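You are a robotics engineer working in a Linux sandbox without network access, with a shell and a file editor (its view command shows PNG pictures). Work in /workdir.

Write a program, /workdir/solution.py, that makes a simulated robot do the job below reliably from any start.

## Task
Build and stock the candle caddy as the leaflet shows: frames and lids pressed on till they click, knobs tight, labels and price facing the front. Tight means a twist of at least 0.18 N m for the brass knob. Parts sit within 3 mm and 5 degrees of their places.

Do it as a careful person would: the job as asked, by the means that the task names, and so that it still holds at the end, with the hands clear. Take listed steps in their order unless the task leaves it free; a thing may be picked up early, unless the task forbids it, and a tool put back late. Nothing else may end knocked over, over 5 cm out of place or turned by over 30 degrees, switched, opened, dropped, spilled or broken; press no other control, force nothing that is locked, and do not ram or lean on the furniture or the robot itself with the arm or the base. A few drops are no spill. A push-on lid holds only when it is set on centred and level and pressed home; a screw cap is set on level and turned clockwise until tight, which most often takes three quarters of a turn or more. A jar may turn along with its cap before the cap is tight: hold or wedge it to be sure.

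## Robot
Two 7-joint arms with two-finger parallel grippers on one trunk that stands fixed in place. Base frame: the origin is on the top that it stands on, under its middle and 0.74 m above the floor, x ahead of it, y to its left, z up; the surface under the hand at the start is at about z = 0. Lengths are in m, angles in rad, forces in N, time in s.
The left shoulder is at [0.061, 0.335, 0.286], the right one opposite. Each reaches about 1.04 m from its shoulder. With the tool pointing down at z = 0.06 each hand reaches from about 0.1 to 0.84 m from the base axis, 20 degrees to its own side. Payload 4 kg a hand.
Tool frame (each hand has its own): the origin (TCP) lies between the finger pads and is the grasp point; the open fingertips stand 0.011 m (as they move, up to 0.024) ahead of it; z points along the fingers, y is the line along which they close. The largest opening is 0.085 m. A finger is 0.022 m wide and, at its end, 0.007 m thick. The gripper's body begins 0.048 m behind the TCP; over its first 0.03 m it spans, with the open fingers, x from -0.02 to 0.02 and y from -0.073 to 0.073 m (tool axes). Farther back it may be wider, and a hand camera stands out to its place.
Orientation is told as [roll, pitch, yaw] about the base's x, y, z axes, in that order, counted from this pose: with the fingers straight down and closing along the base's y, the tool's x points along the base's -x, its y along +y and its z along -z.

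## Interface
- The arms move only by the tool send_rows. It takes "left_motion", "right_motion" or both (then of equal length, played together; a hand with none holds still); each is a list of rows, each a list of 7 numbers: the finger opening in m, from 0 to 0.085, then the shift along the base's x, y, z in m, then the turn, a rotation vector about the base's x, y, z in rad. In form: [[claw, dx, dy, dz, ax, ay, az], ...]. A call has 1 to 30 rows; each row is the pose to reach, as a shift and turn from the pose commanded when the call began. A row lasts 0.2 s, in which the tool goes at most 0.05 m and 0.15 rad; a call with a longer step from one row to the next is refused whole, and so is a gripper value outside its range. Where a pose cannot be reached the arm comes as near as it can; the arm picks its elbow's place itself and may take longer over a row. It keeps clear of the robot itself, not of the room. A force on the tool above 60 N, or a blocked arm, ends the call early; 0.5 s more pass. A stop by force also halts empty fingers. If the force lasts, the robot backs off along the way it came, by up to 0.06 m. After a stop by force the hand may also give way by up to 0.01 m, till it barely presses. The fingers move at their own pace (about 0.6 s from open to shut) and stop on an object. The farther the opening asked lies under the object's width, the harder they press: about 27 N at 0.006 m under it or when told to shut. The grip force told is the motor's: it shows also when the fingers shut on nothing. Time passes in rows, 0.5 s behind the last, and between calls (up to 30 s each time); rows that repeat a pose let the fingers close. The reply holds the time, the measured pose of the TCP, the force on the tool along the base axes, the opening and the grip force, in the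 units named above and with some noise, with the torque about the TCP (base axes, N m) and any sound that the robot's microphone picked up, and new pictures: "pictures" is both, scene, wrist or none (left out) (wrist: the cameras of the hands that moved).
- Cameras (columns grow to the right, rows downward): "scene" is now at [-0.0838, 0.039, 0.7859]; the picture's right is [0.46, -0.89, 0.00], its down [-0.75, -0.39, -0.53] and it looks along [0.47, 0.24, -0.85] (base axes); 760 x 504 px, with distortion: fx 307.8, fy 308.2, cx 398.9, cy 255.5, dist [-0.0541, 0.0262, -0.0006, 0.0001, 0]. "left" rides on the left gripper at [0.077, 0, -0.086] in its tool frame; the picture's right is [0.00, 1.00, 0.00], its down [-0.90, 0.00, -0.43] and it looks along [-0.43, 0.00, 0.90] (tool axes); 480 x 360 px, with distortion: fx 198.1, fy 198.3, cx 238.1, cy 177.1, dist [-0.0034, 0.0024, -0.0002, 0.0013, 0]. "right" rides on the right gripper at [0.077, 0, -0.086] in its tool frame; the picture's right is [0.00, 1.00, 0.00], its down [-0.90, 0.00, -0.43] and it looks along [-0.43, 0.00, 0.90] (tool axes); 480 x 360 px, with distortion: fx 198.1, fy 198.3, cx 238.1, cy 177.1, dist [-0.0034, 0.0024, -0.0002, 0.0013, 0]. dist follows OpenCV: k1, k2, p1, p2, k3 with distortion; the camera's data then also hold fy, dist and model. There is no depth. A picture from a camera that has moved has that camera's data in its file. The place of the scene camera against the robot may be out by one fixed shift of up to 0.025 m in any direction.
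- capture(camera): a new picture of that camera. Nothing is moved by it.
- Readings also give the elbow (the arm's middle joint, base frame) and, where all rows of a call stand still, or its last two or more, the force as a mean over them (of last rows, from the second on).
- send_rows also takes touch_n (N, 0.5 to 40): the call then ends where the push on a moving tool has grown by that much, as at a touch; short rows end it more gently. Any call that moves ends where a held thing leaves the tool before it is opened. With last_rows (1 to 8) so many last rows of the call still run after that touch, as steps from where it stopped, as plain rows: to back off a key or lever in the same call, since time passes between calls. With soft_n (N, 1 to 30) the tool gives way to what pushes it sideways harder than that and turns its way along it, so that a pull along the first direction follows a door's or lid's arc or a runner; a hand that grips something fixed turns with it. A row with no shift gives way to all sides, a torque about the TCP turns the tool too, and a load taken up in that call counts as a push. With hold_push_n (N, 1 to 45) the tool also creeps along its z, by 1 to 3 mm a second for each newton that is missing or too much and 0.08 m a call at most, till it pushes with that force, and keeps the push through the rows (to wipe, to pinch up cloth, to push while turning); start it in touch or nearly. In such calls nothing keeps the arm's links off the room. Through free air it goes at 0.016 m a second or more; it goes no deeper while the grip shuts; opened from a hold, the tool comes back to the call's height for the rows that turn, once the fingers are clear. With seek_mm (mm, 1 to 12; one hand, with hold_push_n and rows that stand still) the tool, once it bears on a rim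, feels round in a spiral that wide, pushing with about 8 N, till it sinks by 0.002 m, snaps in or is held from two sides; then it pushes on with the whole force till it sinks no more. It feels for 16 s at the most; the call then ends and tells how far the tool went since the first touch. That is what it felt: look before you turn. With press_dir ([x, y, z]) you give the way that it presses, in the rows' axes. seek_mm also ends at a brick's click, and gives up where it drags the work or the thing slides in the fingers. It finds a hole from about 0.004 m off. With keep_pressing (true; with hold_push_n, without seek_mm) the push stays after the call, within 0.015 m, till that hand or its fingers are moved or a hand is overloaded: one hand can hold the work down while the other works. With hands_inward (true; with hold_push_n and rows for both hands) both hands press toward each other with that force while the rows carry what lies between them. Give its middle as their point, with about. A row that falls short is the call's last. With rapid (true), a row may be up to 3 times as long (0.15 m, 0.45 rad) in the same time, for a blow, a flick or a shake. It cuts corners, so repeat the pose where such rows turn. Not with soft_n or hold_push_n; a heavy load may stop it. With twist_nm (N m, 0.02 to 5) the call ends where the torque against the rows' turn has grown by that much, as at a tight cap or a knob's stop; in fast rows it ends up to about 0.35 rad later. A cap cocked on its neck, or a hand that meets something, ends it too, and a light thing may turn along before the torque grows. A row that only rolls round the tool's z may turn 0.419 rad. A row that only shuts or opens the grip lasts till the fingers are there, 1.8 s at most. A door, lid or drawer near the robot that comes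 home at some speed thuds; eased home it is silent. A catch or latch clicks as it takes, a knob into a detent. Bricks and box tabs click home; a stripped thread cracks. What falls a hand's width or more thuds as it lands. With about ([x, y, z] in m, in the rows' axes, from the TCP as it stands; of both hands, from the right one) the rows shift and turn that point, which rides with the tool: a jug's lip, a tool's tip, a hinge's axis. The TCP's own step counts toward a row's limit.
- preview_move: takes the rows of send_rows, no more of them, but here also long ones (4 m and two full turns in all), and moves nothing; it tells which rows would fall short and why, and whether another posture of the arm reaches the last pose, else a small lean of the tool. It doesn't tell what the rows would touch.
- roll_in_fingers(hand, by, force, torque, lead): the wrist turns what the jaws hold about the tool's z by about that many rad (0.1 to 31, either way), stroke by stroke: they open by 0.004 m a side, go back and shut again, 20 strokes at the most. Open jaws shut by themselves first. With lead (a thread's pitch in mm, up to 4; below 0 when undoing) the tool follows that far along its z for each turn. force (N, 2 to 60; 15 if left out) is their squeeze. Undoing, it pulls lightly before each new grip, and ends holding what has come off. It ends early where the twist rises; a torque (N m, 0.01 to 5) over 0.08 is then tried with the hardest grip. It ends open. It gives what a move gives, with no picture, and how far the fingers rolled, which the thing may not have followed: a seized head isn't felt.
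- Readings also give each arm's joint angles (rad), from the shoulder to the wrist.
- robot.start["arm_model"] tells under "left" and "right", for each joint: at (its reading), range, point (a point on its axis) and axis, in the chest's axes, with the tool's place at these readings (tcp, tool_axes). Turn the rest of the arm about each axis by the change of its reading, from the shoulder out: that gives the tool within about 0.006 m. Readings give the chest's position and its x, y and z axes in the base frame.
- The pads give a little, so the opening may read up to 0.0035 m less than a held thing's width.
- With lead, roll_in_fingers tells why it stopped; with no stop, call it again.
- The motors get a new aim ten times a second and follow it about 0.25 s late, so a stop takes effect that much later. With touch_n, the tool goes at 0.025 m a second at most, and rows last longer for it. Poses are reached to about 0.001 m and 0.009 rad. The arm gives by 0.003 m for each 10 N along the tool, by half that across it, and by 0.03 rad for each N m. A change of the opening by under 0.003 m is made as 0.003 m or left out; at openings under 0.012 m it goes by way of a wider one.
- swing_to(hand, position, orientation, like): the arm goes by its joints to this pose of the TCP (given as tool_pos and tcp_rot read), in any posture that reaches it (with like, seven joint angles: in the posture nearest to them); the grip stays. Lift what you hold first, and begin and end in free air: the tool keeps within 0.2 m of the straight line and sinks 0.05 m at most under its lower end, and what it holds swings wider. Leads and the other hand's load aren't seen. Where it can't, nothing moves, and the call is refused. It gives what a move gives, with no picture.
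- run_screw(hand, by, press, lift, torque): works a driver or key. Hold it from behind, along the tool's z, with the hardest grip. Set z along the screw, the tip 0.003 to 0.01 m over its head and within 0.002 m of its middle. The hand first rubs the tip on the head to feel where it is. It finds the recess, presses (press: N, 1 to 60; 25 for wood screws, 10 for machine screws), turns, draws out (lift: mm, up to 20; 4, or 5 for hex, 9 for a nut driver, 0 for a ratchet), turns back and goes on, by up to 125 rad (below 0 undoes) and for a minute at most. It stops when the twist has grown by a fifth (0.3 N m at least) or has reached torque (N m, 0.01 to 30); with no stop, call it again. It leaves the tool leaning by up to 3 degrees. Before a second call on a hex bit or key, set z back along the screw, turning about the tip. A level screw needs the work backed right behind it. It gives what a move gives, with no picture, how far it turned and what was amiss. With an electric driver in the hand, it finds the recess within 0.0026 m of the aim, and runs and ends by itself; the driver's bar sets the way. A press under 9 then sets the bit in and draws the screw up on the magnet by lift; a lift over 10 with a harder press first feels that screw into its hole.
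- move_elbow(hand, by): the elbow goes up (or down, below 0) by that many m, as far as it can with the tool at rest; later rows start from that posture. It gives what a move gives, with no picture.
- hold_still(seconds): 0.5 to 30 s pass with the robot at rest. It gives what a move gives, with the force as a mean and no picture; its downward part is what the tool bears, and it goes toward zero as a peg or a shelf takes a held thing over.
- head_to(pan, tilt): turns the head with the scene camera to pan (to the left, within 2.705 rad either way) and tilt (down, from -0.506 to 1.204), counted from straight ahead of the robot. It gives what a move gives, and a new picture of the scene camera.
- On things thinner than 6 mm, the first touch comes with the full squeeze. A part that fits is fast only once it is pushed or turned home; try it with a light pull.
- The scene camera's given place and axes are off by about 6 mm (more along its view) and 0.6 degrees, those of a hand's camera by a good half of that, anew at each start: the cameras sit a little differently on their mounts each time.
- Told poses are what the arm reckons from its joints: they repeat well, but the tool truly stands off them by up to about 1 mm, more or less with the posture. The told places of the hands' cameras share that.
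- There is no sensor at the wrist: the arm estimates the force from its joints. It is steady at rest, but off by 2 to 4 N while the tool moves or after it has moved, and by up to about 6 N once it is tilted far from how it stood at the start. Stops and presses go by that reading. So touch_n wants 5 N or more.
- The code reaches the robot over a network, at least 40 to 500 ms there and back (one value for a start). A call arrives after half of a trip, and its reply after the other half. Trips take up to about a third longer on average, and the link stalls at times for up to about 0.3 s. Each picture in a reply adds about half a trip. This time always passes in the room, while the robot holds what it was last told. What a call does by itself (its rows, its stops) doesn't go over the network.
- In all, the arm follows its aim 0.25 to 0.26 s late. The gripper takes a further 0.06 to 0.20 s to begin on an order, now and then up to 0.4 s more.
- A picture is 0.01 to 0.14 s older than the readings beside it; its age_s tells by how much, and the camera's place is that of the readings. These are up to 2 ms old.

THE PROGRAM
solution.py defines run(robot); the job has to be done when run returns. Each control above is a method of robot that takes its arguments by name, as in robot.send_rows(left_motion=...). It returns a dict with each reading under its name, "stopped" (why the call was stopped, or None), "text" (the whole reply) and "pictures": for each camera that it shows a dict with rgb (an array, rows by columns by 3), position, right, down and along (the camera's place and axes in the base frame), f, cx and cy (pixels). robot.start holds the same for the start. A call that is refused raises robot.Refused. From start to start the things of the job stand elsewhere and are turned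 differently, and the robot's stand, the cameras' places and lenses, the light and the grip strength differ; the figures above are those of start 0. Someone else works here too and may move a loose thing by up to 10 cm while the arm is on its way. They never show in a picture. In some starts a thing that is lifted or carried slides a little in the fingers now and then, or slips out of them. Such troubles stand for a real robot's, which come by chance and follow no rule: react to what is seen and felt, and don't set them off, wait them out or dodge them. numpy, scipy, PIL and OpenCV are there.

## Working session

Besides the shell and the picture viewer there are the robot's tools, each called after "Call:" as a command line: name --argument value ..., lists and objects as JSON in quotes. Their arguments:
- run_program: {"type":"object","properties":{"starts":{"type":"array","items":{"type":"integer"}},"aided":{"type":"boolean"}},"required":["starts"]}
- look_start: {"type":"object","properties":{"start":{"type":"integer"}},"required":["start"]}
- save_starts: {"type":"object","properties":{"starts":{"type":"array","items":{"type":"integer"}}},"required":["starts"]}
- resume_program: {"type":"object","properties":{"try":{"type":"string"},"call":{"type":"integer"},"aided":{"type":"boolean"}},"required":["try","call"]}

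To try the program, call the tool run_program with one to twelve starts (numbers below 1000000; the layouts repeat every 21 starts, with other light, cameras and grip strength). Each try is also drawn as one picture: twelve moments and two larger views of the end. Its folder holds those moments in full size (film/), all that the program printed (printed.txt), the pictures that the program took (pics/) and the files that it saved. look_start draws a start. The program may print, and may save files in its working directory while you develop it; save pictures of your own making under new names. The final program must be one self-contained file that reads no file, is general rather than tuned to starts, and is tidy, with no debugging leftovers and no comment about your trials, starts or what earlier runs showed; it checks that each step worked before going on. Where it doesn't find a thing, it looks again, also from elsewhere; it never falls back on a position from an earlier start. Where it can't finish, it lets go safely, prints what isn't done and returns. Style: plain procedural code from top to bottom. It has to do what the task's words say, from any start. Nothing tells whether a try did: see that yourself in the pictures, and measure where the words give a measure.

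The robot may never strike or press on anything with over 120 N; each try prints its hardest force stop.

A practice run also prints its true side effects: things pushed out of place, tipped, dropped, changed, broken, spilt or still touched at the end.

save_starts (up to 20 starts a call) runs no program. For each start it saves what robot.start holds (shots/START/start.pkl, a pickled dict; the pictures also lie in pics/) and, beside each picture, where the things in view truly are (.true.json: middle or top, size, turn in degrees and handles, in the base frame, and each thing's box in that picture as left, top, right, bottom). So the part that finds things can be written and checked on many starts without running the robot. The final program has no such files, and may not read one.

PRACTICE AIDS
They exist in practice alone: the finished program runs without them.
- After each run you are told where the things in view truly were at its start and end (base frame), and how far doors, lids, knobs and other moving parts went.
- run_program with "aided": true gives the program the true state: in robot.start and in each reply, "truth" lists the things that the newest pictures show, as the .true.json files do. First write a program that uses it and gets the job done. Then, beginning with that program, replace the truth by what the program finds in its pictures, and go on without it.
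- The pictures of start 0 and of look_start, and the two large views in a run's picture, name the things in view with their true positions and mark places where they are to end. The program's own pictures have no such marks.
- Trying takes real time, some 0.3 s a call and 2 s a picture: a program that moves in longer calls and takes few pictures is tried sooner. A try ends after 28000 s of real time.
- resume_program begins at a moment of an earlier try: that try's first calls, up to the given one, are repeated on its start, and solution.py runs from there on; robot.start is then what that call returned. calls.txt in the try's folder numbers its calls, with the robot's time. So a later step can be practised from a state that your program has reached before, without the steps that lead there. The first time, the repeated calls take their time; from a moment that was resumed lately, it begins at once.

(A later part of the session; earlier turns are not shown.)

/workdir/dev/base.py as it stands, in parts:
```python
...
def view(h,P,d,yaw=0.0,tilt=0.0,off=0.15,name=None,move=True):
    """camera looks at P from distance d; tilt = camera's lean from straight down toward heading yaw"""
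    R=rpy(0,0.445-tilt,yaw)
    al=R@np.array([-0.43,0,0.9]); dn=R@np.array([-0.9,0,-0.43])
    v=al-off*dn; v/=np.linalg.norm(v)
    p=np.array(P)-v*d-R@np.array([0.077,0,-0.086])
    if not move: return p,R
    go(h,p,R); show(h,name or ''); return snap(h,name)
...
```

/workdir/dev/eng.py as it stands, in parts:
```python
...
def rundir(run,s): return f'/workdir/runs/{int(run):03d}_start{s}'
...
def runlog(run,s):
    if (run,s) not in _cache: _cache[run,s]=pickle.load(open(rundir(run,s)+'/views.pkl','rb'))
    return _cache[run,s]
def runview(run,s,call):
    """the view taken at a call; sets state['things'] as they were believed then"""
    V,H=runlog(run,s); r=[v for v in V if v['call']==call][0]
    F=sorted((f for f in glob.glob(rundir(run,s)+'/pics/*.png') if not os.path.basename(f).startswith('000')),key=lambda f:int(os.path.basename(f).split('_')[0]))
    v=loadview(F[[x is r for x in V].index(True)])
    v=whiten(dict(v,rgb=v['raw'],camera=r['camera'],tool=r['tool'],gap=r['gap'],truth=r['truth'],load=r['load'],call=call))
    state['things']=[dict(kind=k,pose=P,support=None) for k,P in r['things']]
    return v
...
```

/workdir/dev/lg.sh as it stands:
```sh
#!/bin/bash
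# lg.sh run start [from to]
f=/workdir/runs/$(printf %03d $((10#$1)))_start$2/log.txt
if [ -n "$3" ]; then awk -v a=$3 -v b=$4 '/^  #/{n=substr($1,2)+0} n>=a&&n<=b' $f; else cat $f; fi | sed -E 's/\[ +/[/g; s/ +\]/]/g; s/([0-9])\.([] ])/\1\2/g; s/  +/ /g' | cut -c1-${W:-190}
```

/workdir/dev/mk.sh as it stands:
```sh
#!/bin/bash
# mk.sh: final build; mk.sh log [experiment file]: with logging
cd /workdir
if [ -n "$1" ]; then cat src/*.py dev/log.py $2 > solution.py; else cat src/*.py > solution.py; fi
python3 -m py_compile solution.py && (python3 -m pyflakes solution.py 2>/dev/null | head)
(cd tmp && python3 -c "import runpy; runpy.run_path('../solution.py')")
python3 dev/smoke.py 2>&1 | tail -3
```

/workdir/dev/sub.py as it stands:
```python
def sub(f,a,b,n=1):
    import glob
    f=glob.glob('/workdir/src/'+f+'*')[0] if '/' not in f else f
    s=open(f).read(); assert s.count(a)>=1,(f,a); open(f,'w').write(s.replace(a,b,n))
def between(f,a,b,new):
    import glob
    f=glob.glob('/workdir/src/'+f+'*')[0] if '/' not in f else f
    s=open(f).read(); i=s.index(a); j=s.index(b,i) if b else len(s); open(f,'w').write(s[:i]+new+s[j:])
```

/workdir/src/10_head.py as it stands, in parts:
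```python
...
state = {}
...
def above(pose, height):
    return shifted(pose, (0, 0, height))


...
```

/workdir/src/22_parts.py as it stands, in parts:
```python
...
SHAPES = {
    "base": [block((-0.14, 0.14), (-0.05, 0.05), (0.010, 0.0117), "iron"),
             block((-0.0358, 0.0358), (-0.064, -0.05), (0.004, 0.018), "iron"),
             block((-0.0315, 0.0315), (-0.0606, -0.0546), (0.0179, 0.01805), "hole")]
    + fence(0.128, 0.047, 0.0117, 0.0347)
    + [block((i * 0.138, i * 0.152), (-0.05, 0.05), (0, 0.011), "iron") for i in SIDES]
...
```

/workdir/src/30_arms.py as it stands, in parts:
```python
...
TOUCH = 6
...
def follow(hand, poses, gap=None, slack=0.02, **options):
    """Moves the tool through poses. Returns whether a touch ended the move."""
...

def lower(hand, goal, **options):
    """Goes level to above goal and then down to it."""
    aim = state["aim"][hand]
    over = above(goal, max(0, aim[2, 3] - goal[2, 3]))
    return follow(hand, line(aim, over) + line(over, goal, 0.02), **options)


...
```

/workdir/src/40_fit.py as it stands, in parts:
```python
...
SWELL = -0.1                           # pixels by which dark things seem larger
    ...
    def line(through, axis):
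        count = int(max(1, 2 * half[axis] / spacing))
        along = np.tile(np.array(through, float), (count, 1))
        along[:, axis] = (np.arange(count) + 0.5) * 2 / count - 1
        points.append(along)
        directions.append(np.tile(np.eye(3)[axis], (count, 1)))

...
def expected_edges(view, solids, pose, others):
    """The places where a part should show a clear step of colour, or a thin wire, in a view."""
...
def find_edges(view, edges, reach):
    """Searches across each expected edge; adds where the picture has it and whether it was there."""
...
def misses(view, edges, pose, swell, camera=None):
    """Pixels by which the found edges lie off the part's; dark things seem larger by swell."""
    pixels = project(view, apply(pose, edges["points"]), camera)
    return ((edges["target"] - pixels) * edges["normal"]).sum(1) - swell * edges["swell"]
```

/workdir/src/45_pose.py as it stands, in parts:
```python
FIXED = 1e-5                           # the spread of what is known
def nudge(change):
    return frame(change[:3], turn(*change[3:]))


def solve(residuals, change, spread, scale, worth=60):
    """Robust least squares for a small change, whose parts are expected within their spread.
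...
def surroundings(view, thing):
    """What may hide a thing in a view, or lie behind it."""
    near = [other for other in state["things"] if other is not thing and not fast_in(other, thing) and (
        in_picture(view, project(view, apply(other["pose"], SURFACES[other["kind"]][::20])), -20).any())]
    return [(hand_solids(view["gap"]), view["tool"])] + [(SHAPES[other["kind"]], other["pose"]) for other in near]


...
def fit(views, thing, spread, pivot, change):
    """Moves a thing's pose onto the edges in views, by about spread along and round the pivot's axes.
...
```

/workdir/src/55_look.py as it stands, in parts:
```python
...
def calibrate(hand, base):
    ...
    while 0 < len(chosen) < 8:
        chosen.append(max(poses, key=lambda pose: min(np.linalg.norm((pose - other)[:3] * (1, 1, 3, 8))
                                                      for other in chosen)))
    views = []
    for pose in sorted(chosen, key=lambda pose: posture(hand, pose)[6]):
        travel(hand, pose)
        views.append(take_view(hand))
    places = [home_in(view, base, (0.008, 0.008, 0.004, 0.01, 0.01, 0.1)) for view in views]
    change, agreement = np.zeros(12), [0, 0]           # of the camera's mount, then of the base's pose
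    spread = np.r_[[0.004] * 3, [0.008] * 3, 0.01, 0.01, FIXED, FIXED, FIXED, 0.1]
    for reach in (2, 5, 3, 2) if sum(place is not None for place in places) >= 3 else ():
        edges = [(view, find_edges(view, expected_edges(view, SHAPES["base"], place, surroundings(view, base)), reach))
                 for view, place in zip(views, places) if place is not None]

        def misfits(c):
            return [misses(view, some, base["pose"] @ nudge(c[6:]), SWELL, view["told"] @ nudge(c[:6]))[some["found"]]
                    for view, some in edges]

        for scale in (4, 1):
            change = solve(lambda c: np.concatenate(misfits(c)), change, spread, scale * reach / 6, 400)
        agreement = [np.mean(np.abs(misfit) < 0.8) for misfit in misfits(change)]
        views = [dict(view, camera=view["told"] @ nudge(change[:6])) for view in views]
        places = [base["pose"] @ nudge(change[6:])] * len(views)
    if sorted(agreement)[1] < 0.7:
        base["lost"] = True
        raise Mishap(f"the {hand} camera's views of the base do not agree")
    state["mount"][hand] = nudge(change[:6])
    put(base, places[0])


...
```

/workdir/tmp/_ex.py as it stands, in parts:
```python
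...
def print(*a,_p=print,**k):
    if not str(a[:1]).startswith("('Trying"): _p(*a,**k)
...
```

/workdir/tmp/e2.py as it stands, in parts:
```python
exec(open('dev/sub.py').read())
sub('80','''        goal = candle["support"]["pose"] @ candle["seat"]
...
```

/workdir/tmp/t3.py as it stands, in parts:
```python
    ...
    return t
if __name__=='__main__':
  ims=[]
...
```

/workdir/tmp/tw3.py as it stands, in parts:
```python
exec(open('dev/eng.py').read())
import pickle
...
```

```bash
cd /workdir && grep -n "#295 \|#301 \|#307 \|#313 \|#319 " -A1 runs/044_start118/log.txt | cut -c1-260; grep -n "^TOUCH" src/*.py; sed -n 1,94p src/30_arms.py
```

```text
410:  #295 t609 l 6 {'touch_n': 6} p[ 192.7 -127.7  247.7] F[-2. -1. -1.] gap32.5 sw-86 q7 0.08 J0.9,-0.6 STOP the force on the tool changed by as much as w
411-  #296 t611 l 1  p[ 191.6 -128.   246.5] F[ 0. -2. -0.] gap32.5 sw-87 q7 0.08 J0.9,-0.6
--
420:  #301 t619 l 6 {'touch_n': 6} p[ 193.5 -127.9  254.9] F[ 0. -2. -0.] gap32.5 sw-85 q7 0.09 J0.9,-0.6 STOP the force on the tool changed by as much as w
421-  #302 t620 l 1  p[ 193.5 -128.   254.9] F[ 0. -2. -0.] gap32.5 sw-85 q7 0.09 J0.9,-0.6
--
430:  #307 t629 l 6 {'touch_n': 6} p[ 192.8 -128.1  232.4] F[-2. -0. -0.] gap32.5 sw-86 q7 0.08 J0.9,-0.6 STOP the force on the tool changed by as much as w
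431-  #308 t630 l 1  p[ 192.8 -128.1  232.2] F[-2. -0. -0.] gap32.5 sw-86 q7 0.08 J0.9,-0.6
--
440:  #313 t637 l 6 {'touch_n': 6} p[ 193.2 -128.9  287.7] F[-0. -0. -1.] gap32.5 sw-80 q7 0.12 J0.9,-0.6 STOP the force on the tool changed by as much as w
441-  #314 t638 l 1  p[ 193.1 -128.8  287.5] F[-0. -0. -1.] gap32.5 sw-80 q7 0.12 J0.9,-0.6
--
450:  #319 t648 l 6 {'touch_n': 6} p[ 192.4 -129.3  217.2] F[-0. -2.  1.] gap32.5 sw-85 q7 0.05 J1.0,-0.6
451-  #320 t649 l 1  p[ 192.6 -130.4  217.6] F[-0. -2.  0.] gap32.5 sw-85 q7 0.04 J1.0,-0.6
src/30_arms.py:14:TOUCH = 6


# ---------------------------------------------------------------- moving the arms

HANDS = ("left", "right")
MIRROR = {"left": 1, "right": -1}
SHOULDER = {hand: np.array([0.06, MIRROR[hand] * 0.33, 0.286]) for hand in HANDS}
TRUNK = surface_points([disc(x, y, (0, 0.36), 0.05, "unknown") for x, y, _ in SHOULDER.values()]
                       + [disc(-0.03, 0, (0, 0.7), 0.06, "unknown")], 0.015)
UPPER_ARM, FOREARM, WRIST_TO_TOOL = 0.42, 0.314, 0.31
OPEN = 0.085
CLEAR_HEIGHT = 0.38                    # a hand this high passes over everything on the table
WALL = -0.37                           # hands and elbows stay to the left of this
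TOUCH = 6
ROWS = 21                              # in one call


def call(control, **arguments):
    """Uses one of the robot's controls and keeps its readings."""
    try:
        reply = getattr(state["robot"], control)(**arguments)
    except state["robot"].Refused as refusal:
        raise Mishap(f"{control} was refused: {refusal}") from None
    state["readings"].update(reply)
    heard = str(reply.get("heard", ""))
    state["heard"] += heard
    state["clicks"] += heard.count("snap") - heard.count("pop")
    load = state["load"]
    if load:
        put(load["thing"], tool(load["hand"]) @ load["held"])
    return reply


def put(thing, pose):
    """Notes a thing's new pose; what stands in or on it goes along."""
    for other in state["things"]:
        if other["support"] is thing:
            put(other, pose @ inverse(thing["pose"]) @ other["pose"])
    thing["pose"] = pose


def other_hand(hand):
    return HANDS[hand == "left"]


def reading(hand, name):
    return np.array(state["readings"][hand + "_" + name], float)


def tool(hand):
    return frame(reading(hand, "tool_pos"), Rotation.from_euler("xyz", reading(hand, "tcp_rot")).as_matrix() @ DOWN)


def pointing(at, heading, lean=0.0):
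    """A tool pose with the camera on the side of heading; the hand leans to that side by lean."""
    return frame(at, turn(z=heading + PI) @ turn(y=-lean) @ DOWN)


def heading_of(pose):
    return np.arctan2(pose[1, 0], pose[0, 0])


def wrist_of(hand, pose):
    """Where the wrist is at a tool pose, counted from the shoulder."""
    return pose[:3, 3] - WRIST_TO_TOOL * pose[:3, 2] - SHOULDER[hand]


def barred(hand, pose):
    """Whether a pose is too near the wall, the trunk or the other arm, or lies where the hand has been held up."""
    points = apply(pose, [(0, 0, -0.08), (0, 0, -WRIST_TO_TOOL), (0.07, 0, -0.1)])
    room = np.linalg.norm((points - SHOULDER[other_hand(hand)])[:, :2], axis=1)
    return pose[0, 3] < 0.04 or points[:, 1].min() < WALL or (room < (0.135, 0.135, 0.11)).any() or any(
        hand == which and distance(pose, stop) < 0.03 and np.linalg.norm(turn_between(pose, stop)) < 0.15
        for which, stop in state["stops"])


def posture(hand, pose):
    """The joint angles for a tool pose with the elbow up, or None if that is out of easy reach."""
    wrist = wrist_of(hand, pose)
    reach = np.linalg.norm(wrist)
    if not 0.255 < reach < 0.712 or barred(hand, pose):
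        return None
    bearing = np.arctan2(wrist[1], wrist[0])
    elbow = np.arccos((reach ** 2 - UPPER_ARM ** 2 - FOREARM ** 2) / (2 * UPPER_ARM * FOREARM))
    slope = np.arccos(wrist[2] / reach)
    slope += np.arccos((reach ** 2 + FOREARM ** 2 - UPPER_ARM ** 2) / (2 * reach * FOREARM))
    local = (turn(z=bearing) @ turn(y=slope)).T @ pose[:3, :3]
    twist, bend = np.arctan2(local[1, 2], local[0, 2]), np.arccos(local[2, 2])
    roll = np.arctan2(-local[2, 1], local[2, 0])
    if not (0.25 < bend < 1.95 and abs(roll) < 2.85 and abs(twist) < PI / 2):
        return None
    bent = turn(z=bearing) @ turn(y=slope - elbow) @ (0, 0, UPPER_ARM)
    if SHOULDER[hand][1] + bent[1] < WALL:
        return None
```

```bash
cd /workdir && grep -n "sw" dev/log.py | cut -c1-420; sed -n 395,409p runs/044_start118/log.txt | cut -c1-140; grep -h "STOP" runs/04[34]_*/log.txt | grep "touch_n" | awk '{print}' | wc -l
```

```text
27:    _L(f"  #{_S['calls']} t{s['t']:.0f} {h[0]} {control if control!='send_rows' else len(rows)} {opts or ''} p{(1000*tool(h)[:3,3]).round(1)} F{np.round(s[h+'_wrist_force'],0)} gap{1000*s[h+'_finger_gap']:.1f} sw{1000*(np.array(s[h+'_elbow'])-SHOULDER[h])@unit(np.cross(apply(tool(h),(0,0,-0.31))-SHOULDER[h],(0,0,1))):.0f} q7 {s[h+'_joint angles'][6]:.2f} J{s[h+'_joint angles'][0]:.1f},{s[h+'_joint angles'][2]:.1f}
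    fit@285 base q0.96 n110 x1 moved [-0.2  0.4 -0. ] [0. 0. 1.] at [295.  211.8  -0. ] ERR 0.1 -0.3 -0.0 yaw -0.2 tilt 0
  #286 t587 l 3 {'touch_n': 6} p[272.  354.2 248.8] F[ 0. -2.  0.] gap16.1 sw-13 q7 1.49 J0.0,0.1
  #287 t588 l 1  p[273.  353.4 248.8] F[-2. -0. -0.] gap16.1 sw-13 q7 1.49 J0.0,0.1
  #288 t591 l 15 {'touch_n': 6} p[273.9 353.6 222.9] F[ 0. -1.  2.] gap16.1 sw-11 q7 1.49 J0.0,0.1 STOP the force on the tool changed by as 
  #289 t594 l 10 {'hold_push_n': 24} p[273.9 354.6 214.1] F[-4. -0. 23.] gap16.1 sw-11 q7 1.50 J0.0,0.1 HEARD snap
 - let_go
  #290 t596 l 1  p[272.9 355.3 214.4] F[ 2. -3. -1.] gap32.5 sw-11 q7 1.51 J0.0,0.1
  #291 t598 l 5  p[273.4 353.8 291.2] F[-0. -1. -1.] gap32.5 sw-16 q7 1.48 J0.0,0.1
== install frame call 291 t598 real 618 cpu 35
    plan frame [ 0.198 -0.125] left e0.20 head 180 lean 0.0 0.0s
 - fetch
    plan frame [ 0.198 -0.125] left e0.20 head 180 lean 0.0 0.0s
  #292 t603 l 17  p[ 199.5 -124.8  300.2] F[-2. -1. -2.] gap32.5 sw-80 q7 0.10 J0.9,-0.6
    fit@294 frame q1.00 n188 x1 moved [-3.4  5.1 -0. ] [  0.   0. -35.] at [ 192.9 -128.1    6. ] ERR -1.1 -0.1 -0.0 yaw -0.4 tilt 0
    plan frame [ 0.193 -0.128] left e0.07 head 180 lean 0.0 0.0s
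474
```

```bash
cd /workdir && cat > tmp/ft.py <<'EOF'
import glob,re,collections
# touch stops in fast lowering moves (rows<=12) that ended early
C=collections.Counter(); N=0
for d in sorted(glob.glob('runs/03[5-9]_*')+glob.glob('runs/04[034]_*')):
    try: L=open(d+'/log.txt').read().splitlines()
    except: continue
    ctx=''; out=[]
    for i,l in enumerate(L):
        if l.startswith(' - '): ctx=l.split()[1]
        if l.startswith('== '): kind=' '.join(l.split()[2:4])
        m=re.match(r"\s+#(\d+) t\d+ ([lr]) (\d+) \{'touch_n': 6\} p\[(.*?)\].*",l)
        if m:
            N+=1
            if 'STOP' in l and int(m[3])<=12: out.append(f"{m[1]}:{ctx[:6]}:{kind.split()[0][:5]}")
    if out: print(d[5:].replace('_start','/'),' '.join(out[:12]),len(out))
print(N)
EOF
python3 tmp/ft.py | cut -c1-200 | tail -45
```

```text
035/44 174:press_:lid 222:press_:lid 2
035/47 217:fetch:lid 266:press_:lid 535:screw_:knob 545:screw_:knob 4
035/51 190:press_:lid 1
039/80 440:set_do:brown 1
040/96 416:set_do:green 1
043/109 185:fetch:lid 277:set_do:frame 281:set_do:frame 285:set_do:frame 293:set_do:frame 5
043/110 414:fetch:bar 1
044/118 295:fetch:frame 301:fetch:frame 307:fetch:frame 313:fetch:frame 460:press_:lid 5
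5198
```

```bash
cd /workdir && cat > tmp/cal.py <<'EOF'
exec(open('dev/eng.py').read())
import re,sys
def calib(views,places,base,reaches=(2,5,3,2),verbose=False):
    change=np.zeros(12); spread=np.r_[[0.004]*3,[0.008]*3,0.01,0.01,FIXED,FIXED,FIXED,0.1]
    for reach in reaches:
        edges=[(view,find_edges(view,expected_edges(view,SHAPES['base'],place,surroundings(view,base)),reach)) for view,place in zip(views,places) if place is not None]
        def misfits(c): return [misses(view,some,base['pose']@nudge(c[6:]),SWELL,view['told']@nudge(c[:6]))[some['found']] for view,some in edges]
        for scale in (4,1): change=solve(lambda c:np.concatenate(misfits(c)),change,spread,scale*reach/6,400)
        agreement=[np.mean(np.abs(m)<0.8) for m in misfits(change)]
        views=[dict(v,camera=v['told']@nudge(change[:6])) for v in views]; places=[base['pose']@nudge(change[6:])]*len(views)
    return np.round(agreement,2),(1000*change[:6]).round(1),[round(float(np.median(np.abs(m))),2) for m in misfits(change)]
def groups(run,s):
    G=[];cur=[]
    for l in open(rundir(run,s)+'/log.txt'):
        m=re.match(r'\s+fit@(\d+) base',l)
        if m: cur.append(int(m[1]))
        elif 'mount' in l or 'do not agree' in l: G.append((l.split()[1],cur[-8:])); cur=[]
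        if l.startswith('== install'): break
    return G
def replay(run,s,calls):
    V=[];P=[]
    for c in calls:
        V.append(runview(run,s,c))
    # the fits are logged at the last call
    H=[h for h in runlog(run,s)[1] if h['call'] in calls]
    for h in H[-8:]: P.append(h['result'])
    h=H[-1]; state['things']=pickle.loads(pickle.dumps(h['full'])); return V,P,state['things'][h['index']]
if __name__=='__main__':
  for s in map(int,sys.argv[2:]):
    for name,calls in groups(sys.argv[1],s):
        V,P,b=replay(sys.argv[1],s,calls); print(s,name,*calib(V,P,b))
EOF
python3 tmp/cal.py 044 122 113 114 115 116 117 118 119 120 121 123 124
```

```text
122 right [0.89 1.   0.97 1.   1.   0.97 1.   0.99] [-2.1 -2.6 -8.9 -2.4  1.9 -7.8] [0.25, 0.15, 0.19, 0.17, 0.19, 0.18, 0.15, 0.12]
122 MISHAP [1.   0.4  0.93 1.   0.97 0.96 0.67 0.99] [-3.5 -1.5 -3.8 -1.6 -0.  -3.7] [0.23, 0.87, 0.19, 0.18, 0.22, 0.32, 0.72, 0.13]
122 MISHAP [0.99 0.13 0.93 1.   0.98 0.95 0.25 0.99] [-4.  -1.3 -3.9 -1.3  1.7 -1.4] [0.27, 1.01, 0.18, 0.2, 0.19, 0.3, 0.97, 0.19]
122 left [0.93 0.61 0.9  0.99 0.96 0.93 0.86 0.94] [-3.8 -1.8 -3.7 -2.9  1.8 -3.4] [0.54, 0.75, 0.18, 0.21, 0.38, 0.28, 0.51, 0.28]
113 right [0.94 0.89 0.96 0.99 1.   0.97 0.96 0.81] [-0.5  1.4  4.7  3.8  1.1  6.6] [0.27, 0.35, 0.19, 0.17, 0.21, 0.17, 0.14, 0.23]
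113 left [0.99 0.86 0.98 0.98 0.93 0.98 0.99 0.99] [-2.4  2.  -4.1 -0.3 -0.4 -4.4] [0.12, 0.21, 0.13, 0.21, 0.18, 0.14, 0.12, 0.26]
114 right [0.95 1.   1.   0.96 0.89 1.   0.92 1.  ] [ -0.6   0.2   1.7 -10.4   0.7   4. ] [0.18, 0.17, 0.18, 0.25, 0.12, 0.13, 0.26, 0.17]
114 left [0.99 0.99 0.9  0.97 0.91 0.9  1.   0.99] [ 0.6 -2.3  2.5 -5.  -1.   6.1] [0.15, 0.13, 0.14, 0.17, 0.33, 0.27, 0.15, 0.08]
115 right [1.   0.94 0.98 1.   0.93 0.84 0.7  0.95] [ 3.7 -1.   2.  -1.8  2.2 -3. ] [0.17, 0.34, 0.17, 0.15, 0.1, 0.42, 0.45, 0.19]
115 left [1.   0.96 0.98 0.99 0.95 0.98 0.99 1.  ] [ 0.1 -1.9 -8.4  3.5 -2.2  1.5] [0.32, 0.19, 0.19, 0.18, 0.21, 0.23, 0.18, 0.18]
116 right [0.99 0.93 0.99 0.91 0.93 0.98 0.89 0.97] [1.8 0.2 5.9 0.4 1.1 4.2] [0.16, 0.22, 0.16, 0.3, 0.33, 0.14, 0.19, 0.23]
116 left [1.   0.97 0.97 1.   0.92 0.97 1.   0.99] [-0.   1.5  4.1 -3.7 -2.6 -2.9] [0.15, 0.18, 0.17, 0.13, 0.16, 0.1, 0.11, 0.22]
117 right [0.94 1.   0.96 1.   0.99 0.9  0.99 1.  ] [-2.2 -1.  -6.4 -4.5  6.3  0.2] [0.12, 0.12, 0.2, 0.14, 0.21, 0.24, 0.14, 0.13]
117 left [1.   0.91 0.96 1.   0.98 0.95 0.99 1.  ] [-2.9 -1.2 -1.1 -0.2  3.1  4.1] [0.2, 0.37, 0.16, 0.13, 0.12, 0.22, 0.19, 0.15]
118 right [0.85 0.99 0.99 0.89 0.99 0.93 0.96 0.95] [  2.5  -1.    3.9  -1.3 -10.6   1.9] [0.25, 0.25, 0.11, 0.39, 0.23, 0.16, 0.33, 0.17]
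118 left [0.99 0.95 0.99 0.97 0.98 0.88 0.96 1.  ] [ 1.5 -1.7  0.9  0.8  1.3  3. ] [0.1, 0.11, 0.09, 0.17, 0.27, 0.21, 0.11, 0.16]
119 right [1.   0.99 0.99 1.   0.97 0.8  0.99 0.96] [-4.8  1.   4.4 -5.1  0.   3.9] [0.17, 0.14, 0.2, 0.25, 0.16, 0.3, 0.25, 0.14]
119 left [0.99 1.   0.9  1.   1.   0.8  1.   0.93] [ 0.8 -3.6 -2.1 -4.   1.8  4.7] [0.18, 0.14, 0.19, 0.19, 0.11, 0.25, 0.09, 0.09]
120 right [0.96 0.97 0.92 0.99 1.   0.94 0.95 1.  ] [ 2.8  4.4 -2.   2.2  0.9  4.3] [0.23, 0.23, 0.15, 0.17, 0.19, 0.29, 0.24, 0.11]
120 left [1.   1.   0.99 0.98 1.   0.99 0.99 0.98] [-1.4  4.3  2.4  0.5  0.4  0.9] [0.15, 0.09, 0.2, 0.21, 0.14, 0.15, 0.2, 0.21]
121 right [0.94 0.97 0.98 0.97 1.   0.74 0.89 0.99] [-0.7 -1.  -0.2 -1.8 -0.3 -6.1] [0.19, 0.14, 0.16, 0.17, 0.14, 0.48, 0.35, 0.15]
121 left [1.   0.92 0.97 0.98 0.98 0.98 1.   0.96] [ 1.4 -2.3  4.2  2.3  7.7 -9.3] [0.21, 0.31, 0.19, 0.17, 0.16, 0.2, 0.16, 0.15]
123 right [0.94 0.99 0.9  0.95 0.99 0.92 0.97 1.  ] [-0.8  1.1  2.1  4.  -2.2 -6.2] [0.2, 0.11, 0.26, 0.25, 0.16, 0.38, 0.27, 0.28]
123 left [0.95 0.87 0.89 1.   0.94 0.91 1.   0.98] [0.3 3.7 0.6 6.3 2.1 2.6] [0.25, 0.21, 0.28, 0.14, 0.23, 0.39, 0.21, 0.09]
124 right [1.   1.   0.94 0.99 0.99 0.97 1.   0.95] [-1.6 -0.2 -3.1  3.   2.  -1.7] [0.15, 0.15, 0.32, 0.13, 0.2, 0.29, 0.21, 0.11]
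124 left [0.99 1.   0.92 0.98 0.95 0.74 1.   0.99] [ 4.2  1.3 -6.1 -2.8 -4.8 -1.3] [0.15, 0.09, 0.17, 0.19, 0.17, 0.32, 0.13, 0.3]
```

```bash
cd /workdir && dev/lg.sh 044 119 578 596 | cut -c1-230 | sed 's/moved.*ERR/ERR/'; grep -c "out of reach" runs/044_*/log.txt | tr '\n' ' '
```

```text
 #579 t998 l 3 p[331.5 287.9 379.9] F[2 -4 -0] gap0.0 sw-2 q7 -0.11 J0.3,0.2
 #580 t1002 l swing_to p[254.6 632.2 660.2] F[4 -0 1] gap0.0 sw-7 q7 -0.00 J-1.0,0.0
 #581 t1006 r swing_to p[220.5 57.8 380.1] F[2 1 -2] gap85.1 sw8 q7 0.42 J1.2,-0.0
 #582 t1008 r 7 p[313.5 284.5 322] F[0 -1 -1] gap85.1 sw6 q7 0.46 J1.1,0.0
 fit@584 base q0.93 n175 x1 ERR 1.1 0.9 -0.0 yaw -0.2 tilt 0
 - make_way
 plan bar [0.204 0.292] right e1.25 head 180 lean 0.2 0.6s
 - fetch
 plan bar [0.204 0.292] right e1.25 head 180 lean 0.2 0.7s
 #585 t1012 r 7 p[196.8 338.2 272.4] F[-1 0 0] gap38.5 sw8 q7 0.38 J1.3,-0.0
 TEXT ['right hand out of reach, approached as far as the arm can: row 6 (row 6: the arm would meet the other arm; short by 0.022 m and 0.0 rad)']
 #586 t1014 r 6 p[313.5 283.4 321.3] F[-1 0 -1] gap38.5 sw5 q7 0.47 J1.1,0.0
!!! MISHAP ('the right hand fell short',) call 586 follow < travel < approach < fetch < take_up < bring < install < act < persist < run
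 - look_ahead
 plan bar [0.204 0.292] right e1.39 head 180 lean 0.2 0.9s
 #587 t1016 r 1 p[313.8 285.2 321.1] F[0 -0 1] gap84.7 sw4 q7 0.47 J1.1,0.0
 fit@589 base q0.96 n177 x1 ERR 1.2 1.2 -0.0 yaw -0.2 tilt 0
 - make_way
 plan bar [0.204 0.292] right e1.40 head 180 lean 0.2 0.9s
 - fetch
 plan bar [0.204 0.292] right e1.40 head 180 lean 0.2 0.9s
 #590 t1022 r 7 p[228 161.1 501.6] F[1 -1 -1] gap38.5 sw8 q7 0.41 J1.2,-0.0
 #591 t1024 r 7 p[179.5 251 322.6] F[0 -1 -1] gap38.5 sw10 q7 0.39 J1.3,-0.0
 #592 t1026 r 6 p[197.5 337.3 106.5] F[1 -0 -1] gap38.5 sw14 q7 0.41 J1.3,-0.1
 fit@594 bar q1.00 n214 x1 ERR 0.7 0.9 0.0 yaw 0.3 tilt 0
 plan bar [0.204 0.292] right e1.41 head 180 lean 0.2 1.1s
 #595 t1032 r 5 {'touch_n': 6} p[196.5 337.7 26.8] F[0 -0 0] gap38.5 sw13 q7 0.45 J1.3,-0.0
 #596 t1034 r 1 p[196.5 337.5 26.9] F[1 -0 0] gap21.8 sw13 q7 0.45 J1.3,-0.0
 fit@598 bar q0.94 n124 x1 ERR 0.2 0.8 0.0 yaw 0.1 tilt 0
runs/044_start113/log.txt:2 runs/044_start114/log.txt:3 runs/044_start115/log.txt:5 runs/044_start116/log.txt:3 runs/044_start117/log.txt:6 runs/044_start118/log.txt:3 runs/044_start119/log.txt:7 runs/044_start120/log.txt:5 runs/044_start121/log.txt:3 runs/044_start122/log.txt:9 runs/044_start123/log.txt:6 runs/044_start124/log.txt:3 
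```

```bash
cd /workdir && grep -n "as_euler" src/*.py dev/log.py | cut -c1-140; cat > tmp/e3.py <<'EOF'
exec(open('dev/sub.py').read())
sub('55','''    if sorted(agreement)[1] < 0.7:''','''    if np.median(agreement) < 0.7:''')
sub('55','''np.zeros(12), [0, 0]           # of''','''np.zeros(12), 0                # of''')
sub('30','''def lower(hand, goal, **options):
    """Goes level to above goal and then down to it."""
    aim = state["aim"][hand]
    over = above(goal, max(0, aim[2, 3] - goal[2, 3]))
    return follow(hand, line(aim, over) + line(over, goal, 0.02), **options)
''','''def lower(hand, goal):
    """Goes level to above goal and then down to it. Returns whether a touch ended the move."""
    aim = state["aim"][hand]
    over = above(goal, max(0, aim[2, 3] - goal[2, 3]))
    touch = TOUCH + min(state["mishaps"], 4)           # a moving arm may feel a light touch where there is none
    return follow(hand, line(aim, over) + line(over, goal, 0.02), touch_n=touch)
''')
import re
for f in ('src/70_handle.py','src/80_steps.py'):
    s=open(f).read()
    s,n=re.subn(r'(lower\(hand, [^\n]*?), touch_n=TOUCH\)',r'\1)',s); print(f,n); open(f,'w').write(s)
EOF
python3 tmp/e3.py; grep -n "lower(" src/*.py dev/log.py dev/drop.py; dev/mk.sh log
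```

```text
src/30_arms.py:196:    angles = Rotation.from_matrix(pose[:3, :3] @ DOWN).as_euler("xyz")
src/30_arms.py:298:                   orientation=Rotation.from_matrix(goal[:3, :3] @ DOWN).as_euler("xyz").tolist())["stopped"]
dev/log.py:9:def _pp(P): return f"{(1000*P[:3,3]).round(1)} {np.degrees(Rotation.from_matrix(P[:3,:3]).as_euler('xyz')).round(1)}"
src/70_handle.py 2
src/80_steps.py 3
src/30_arms.py:176:def lower(hand, goal):
src/70_handle.py:46:    if not lower(hand, grasp) or distance(tool(hand), grasp) < 0.003:
src/70_handle.py:94:        landed = lower(hand, over)
src/80_steps.py:53:    lower(hand, above(frame(point - axes @ edge, axes), 0.005))
src/80_steps.py:96:        lower(hand, lid["pose"] @ lid["grip"])
src/80_steps.py:125:        if lower(hand, above(start, -sunk)) and tool(hand)[2, 3] > start[2, 3] + 0.003:
smoke ok
```

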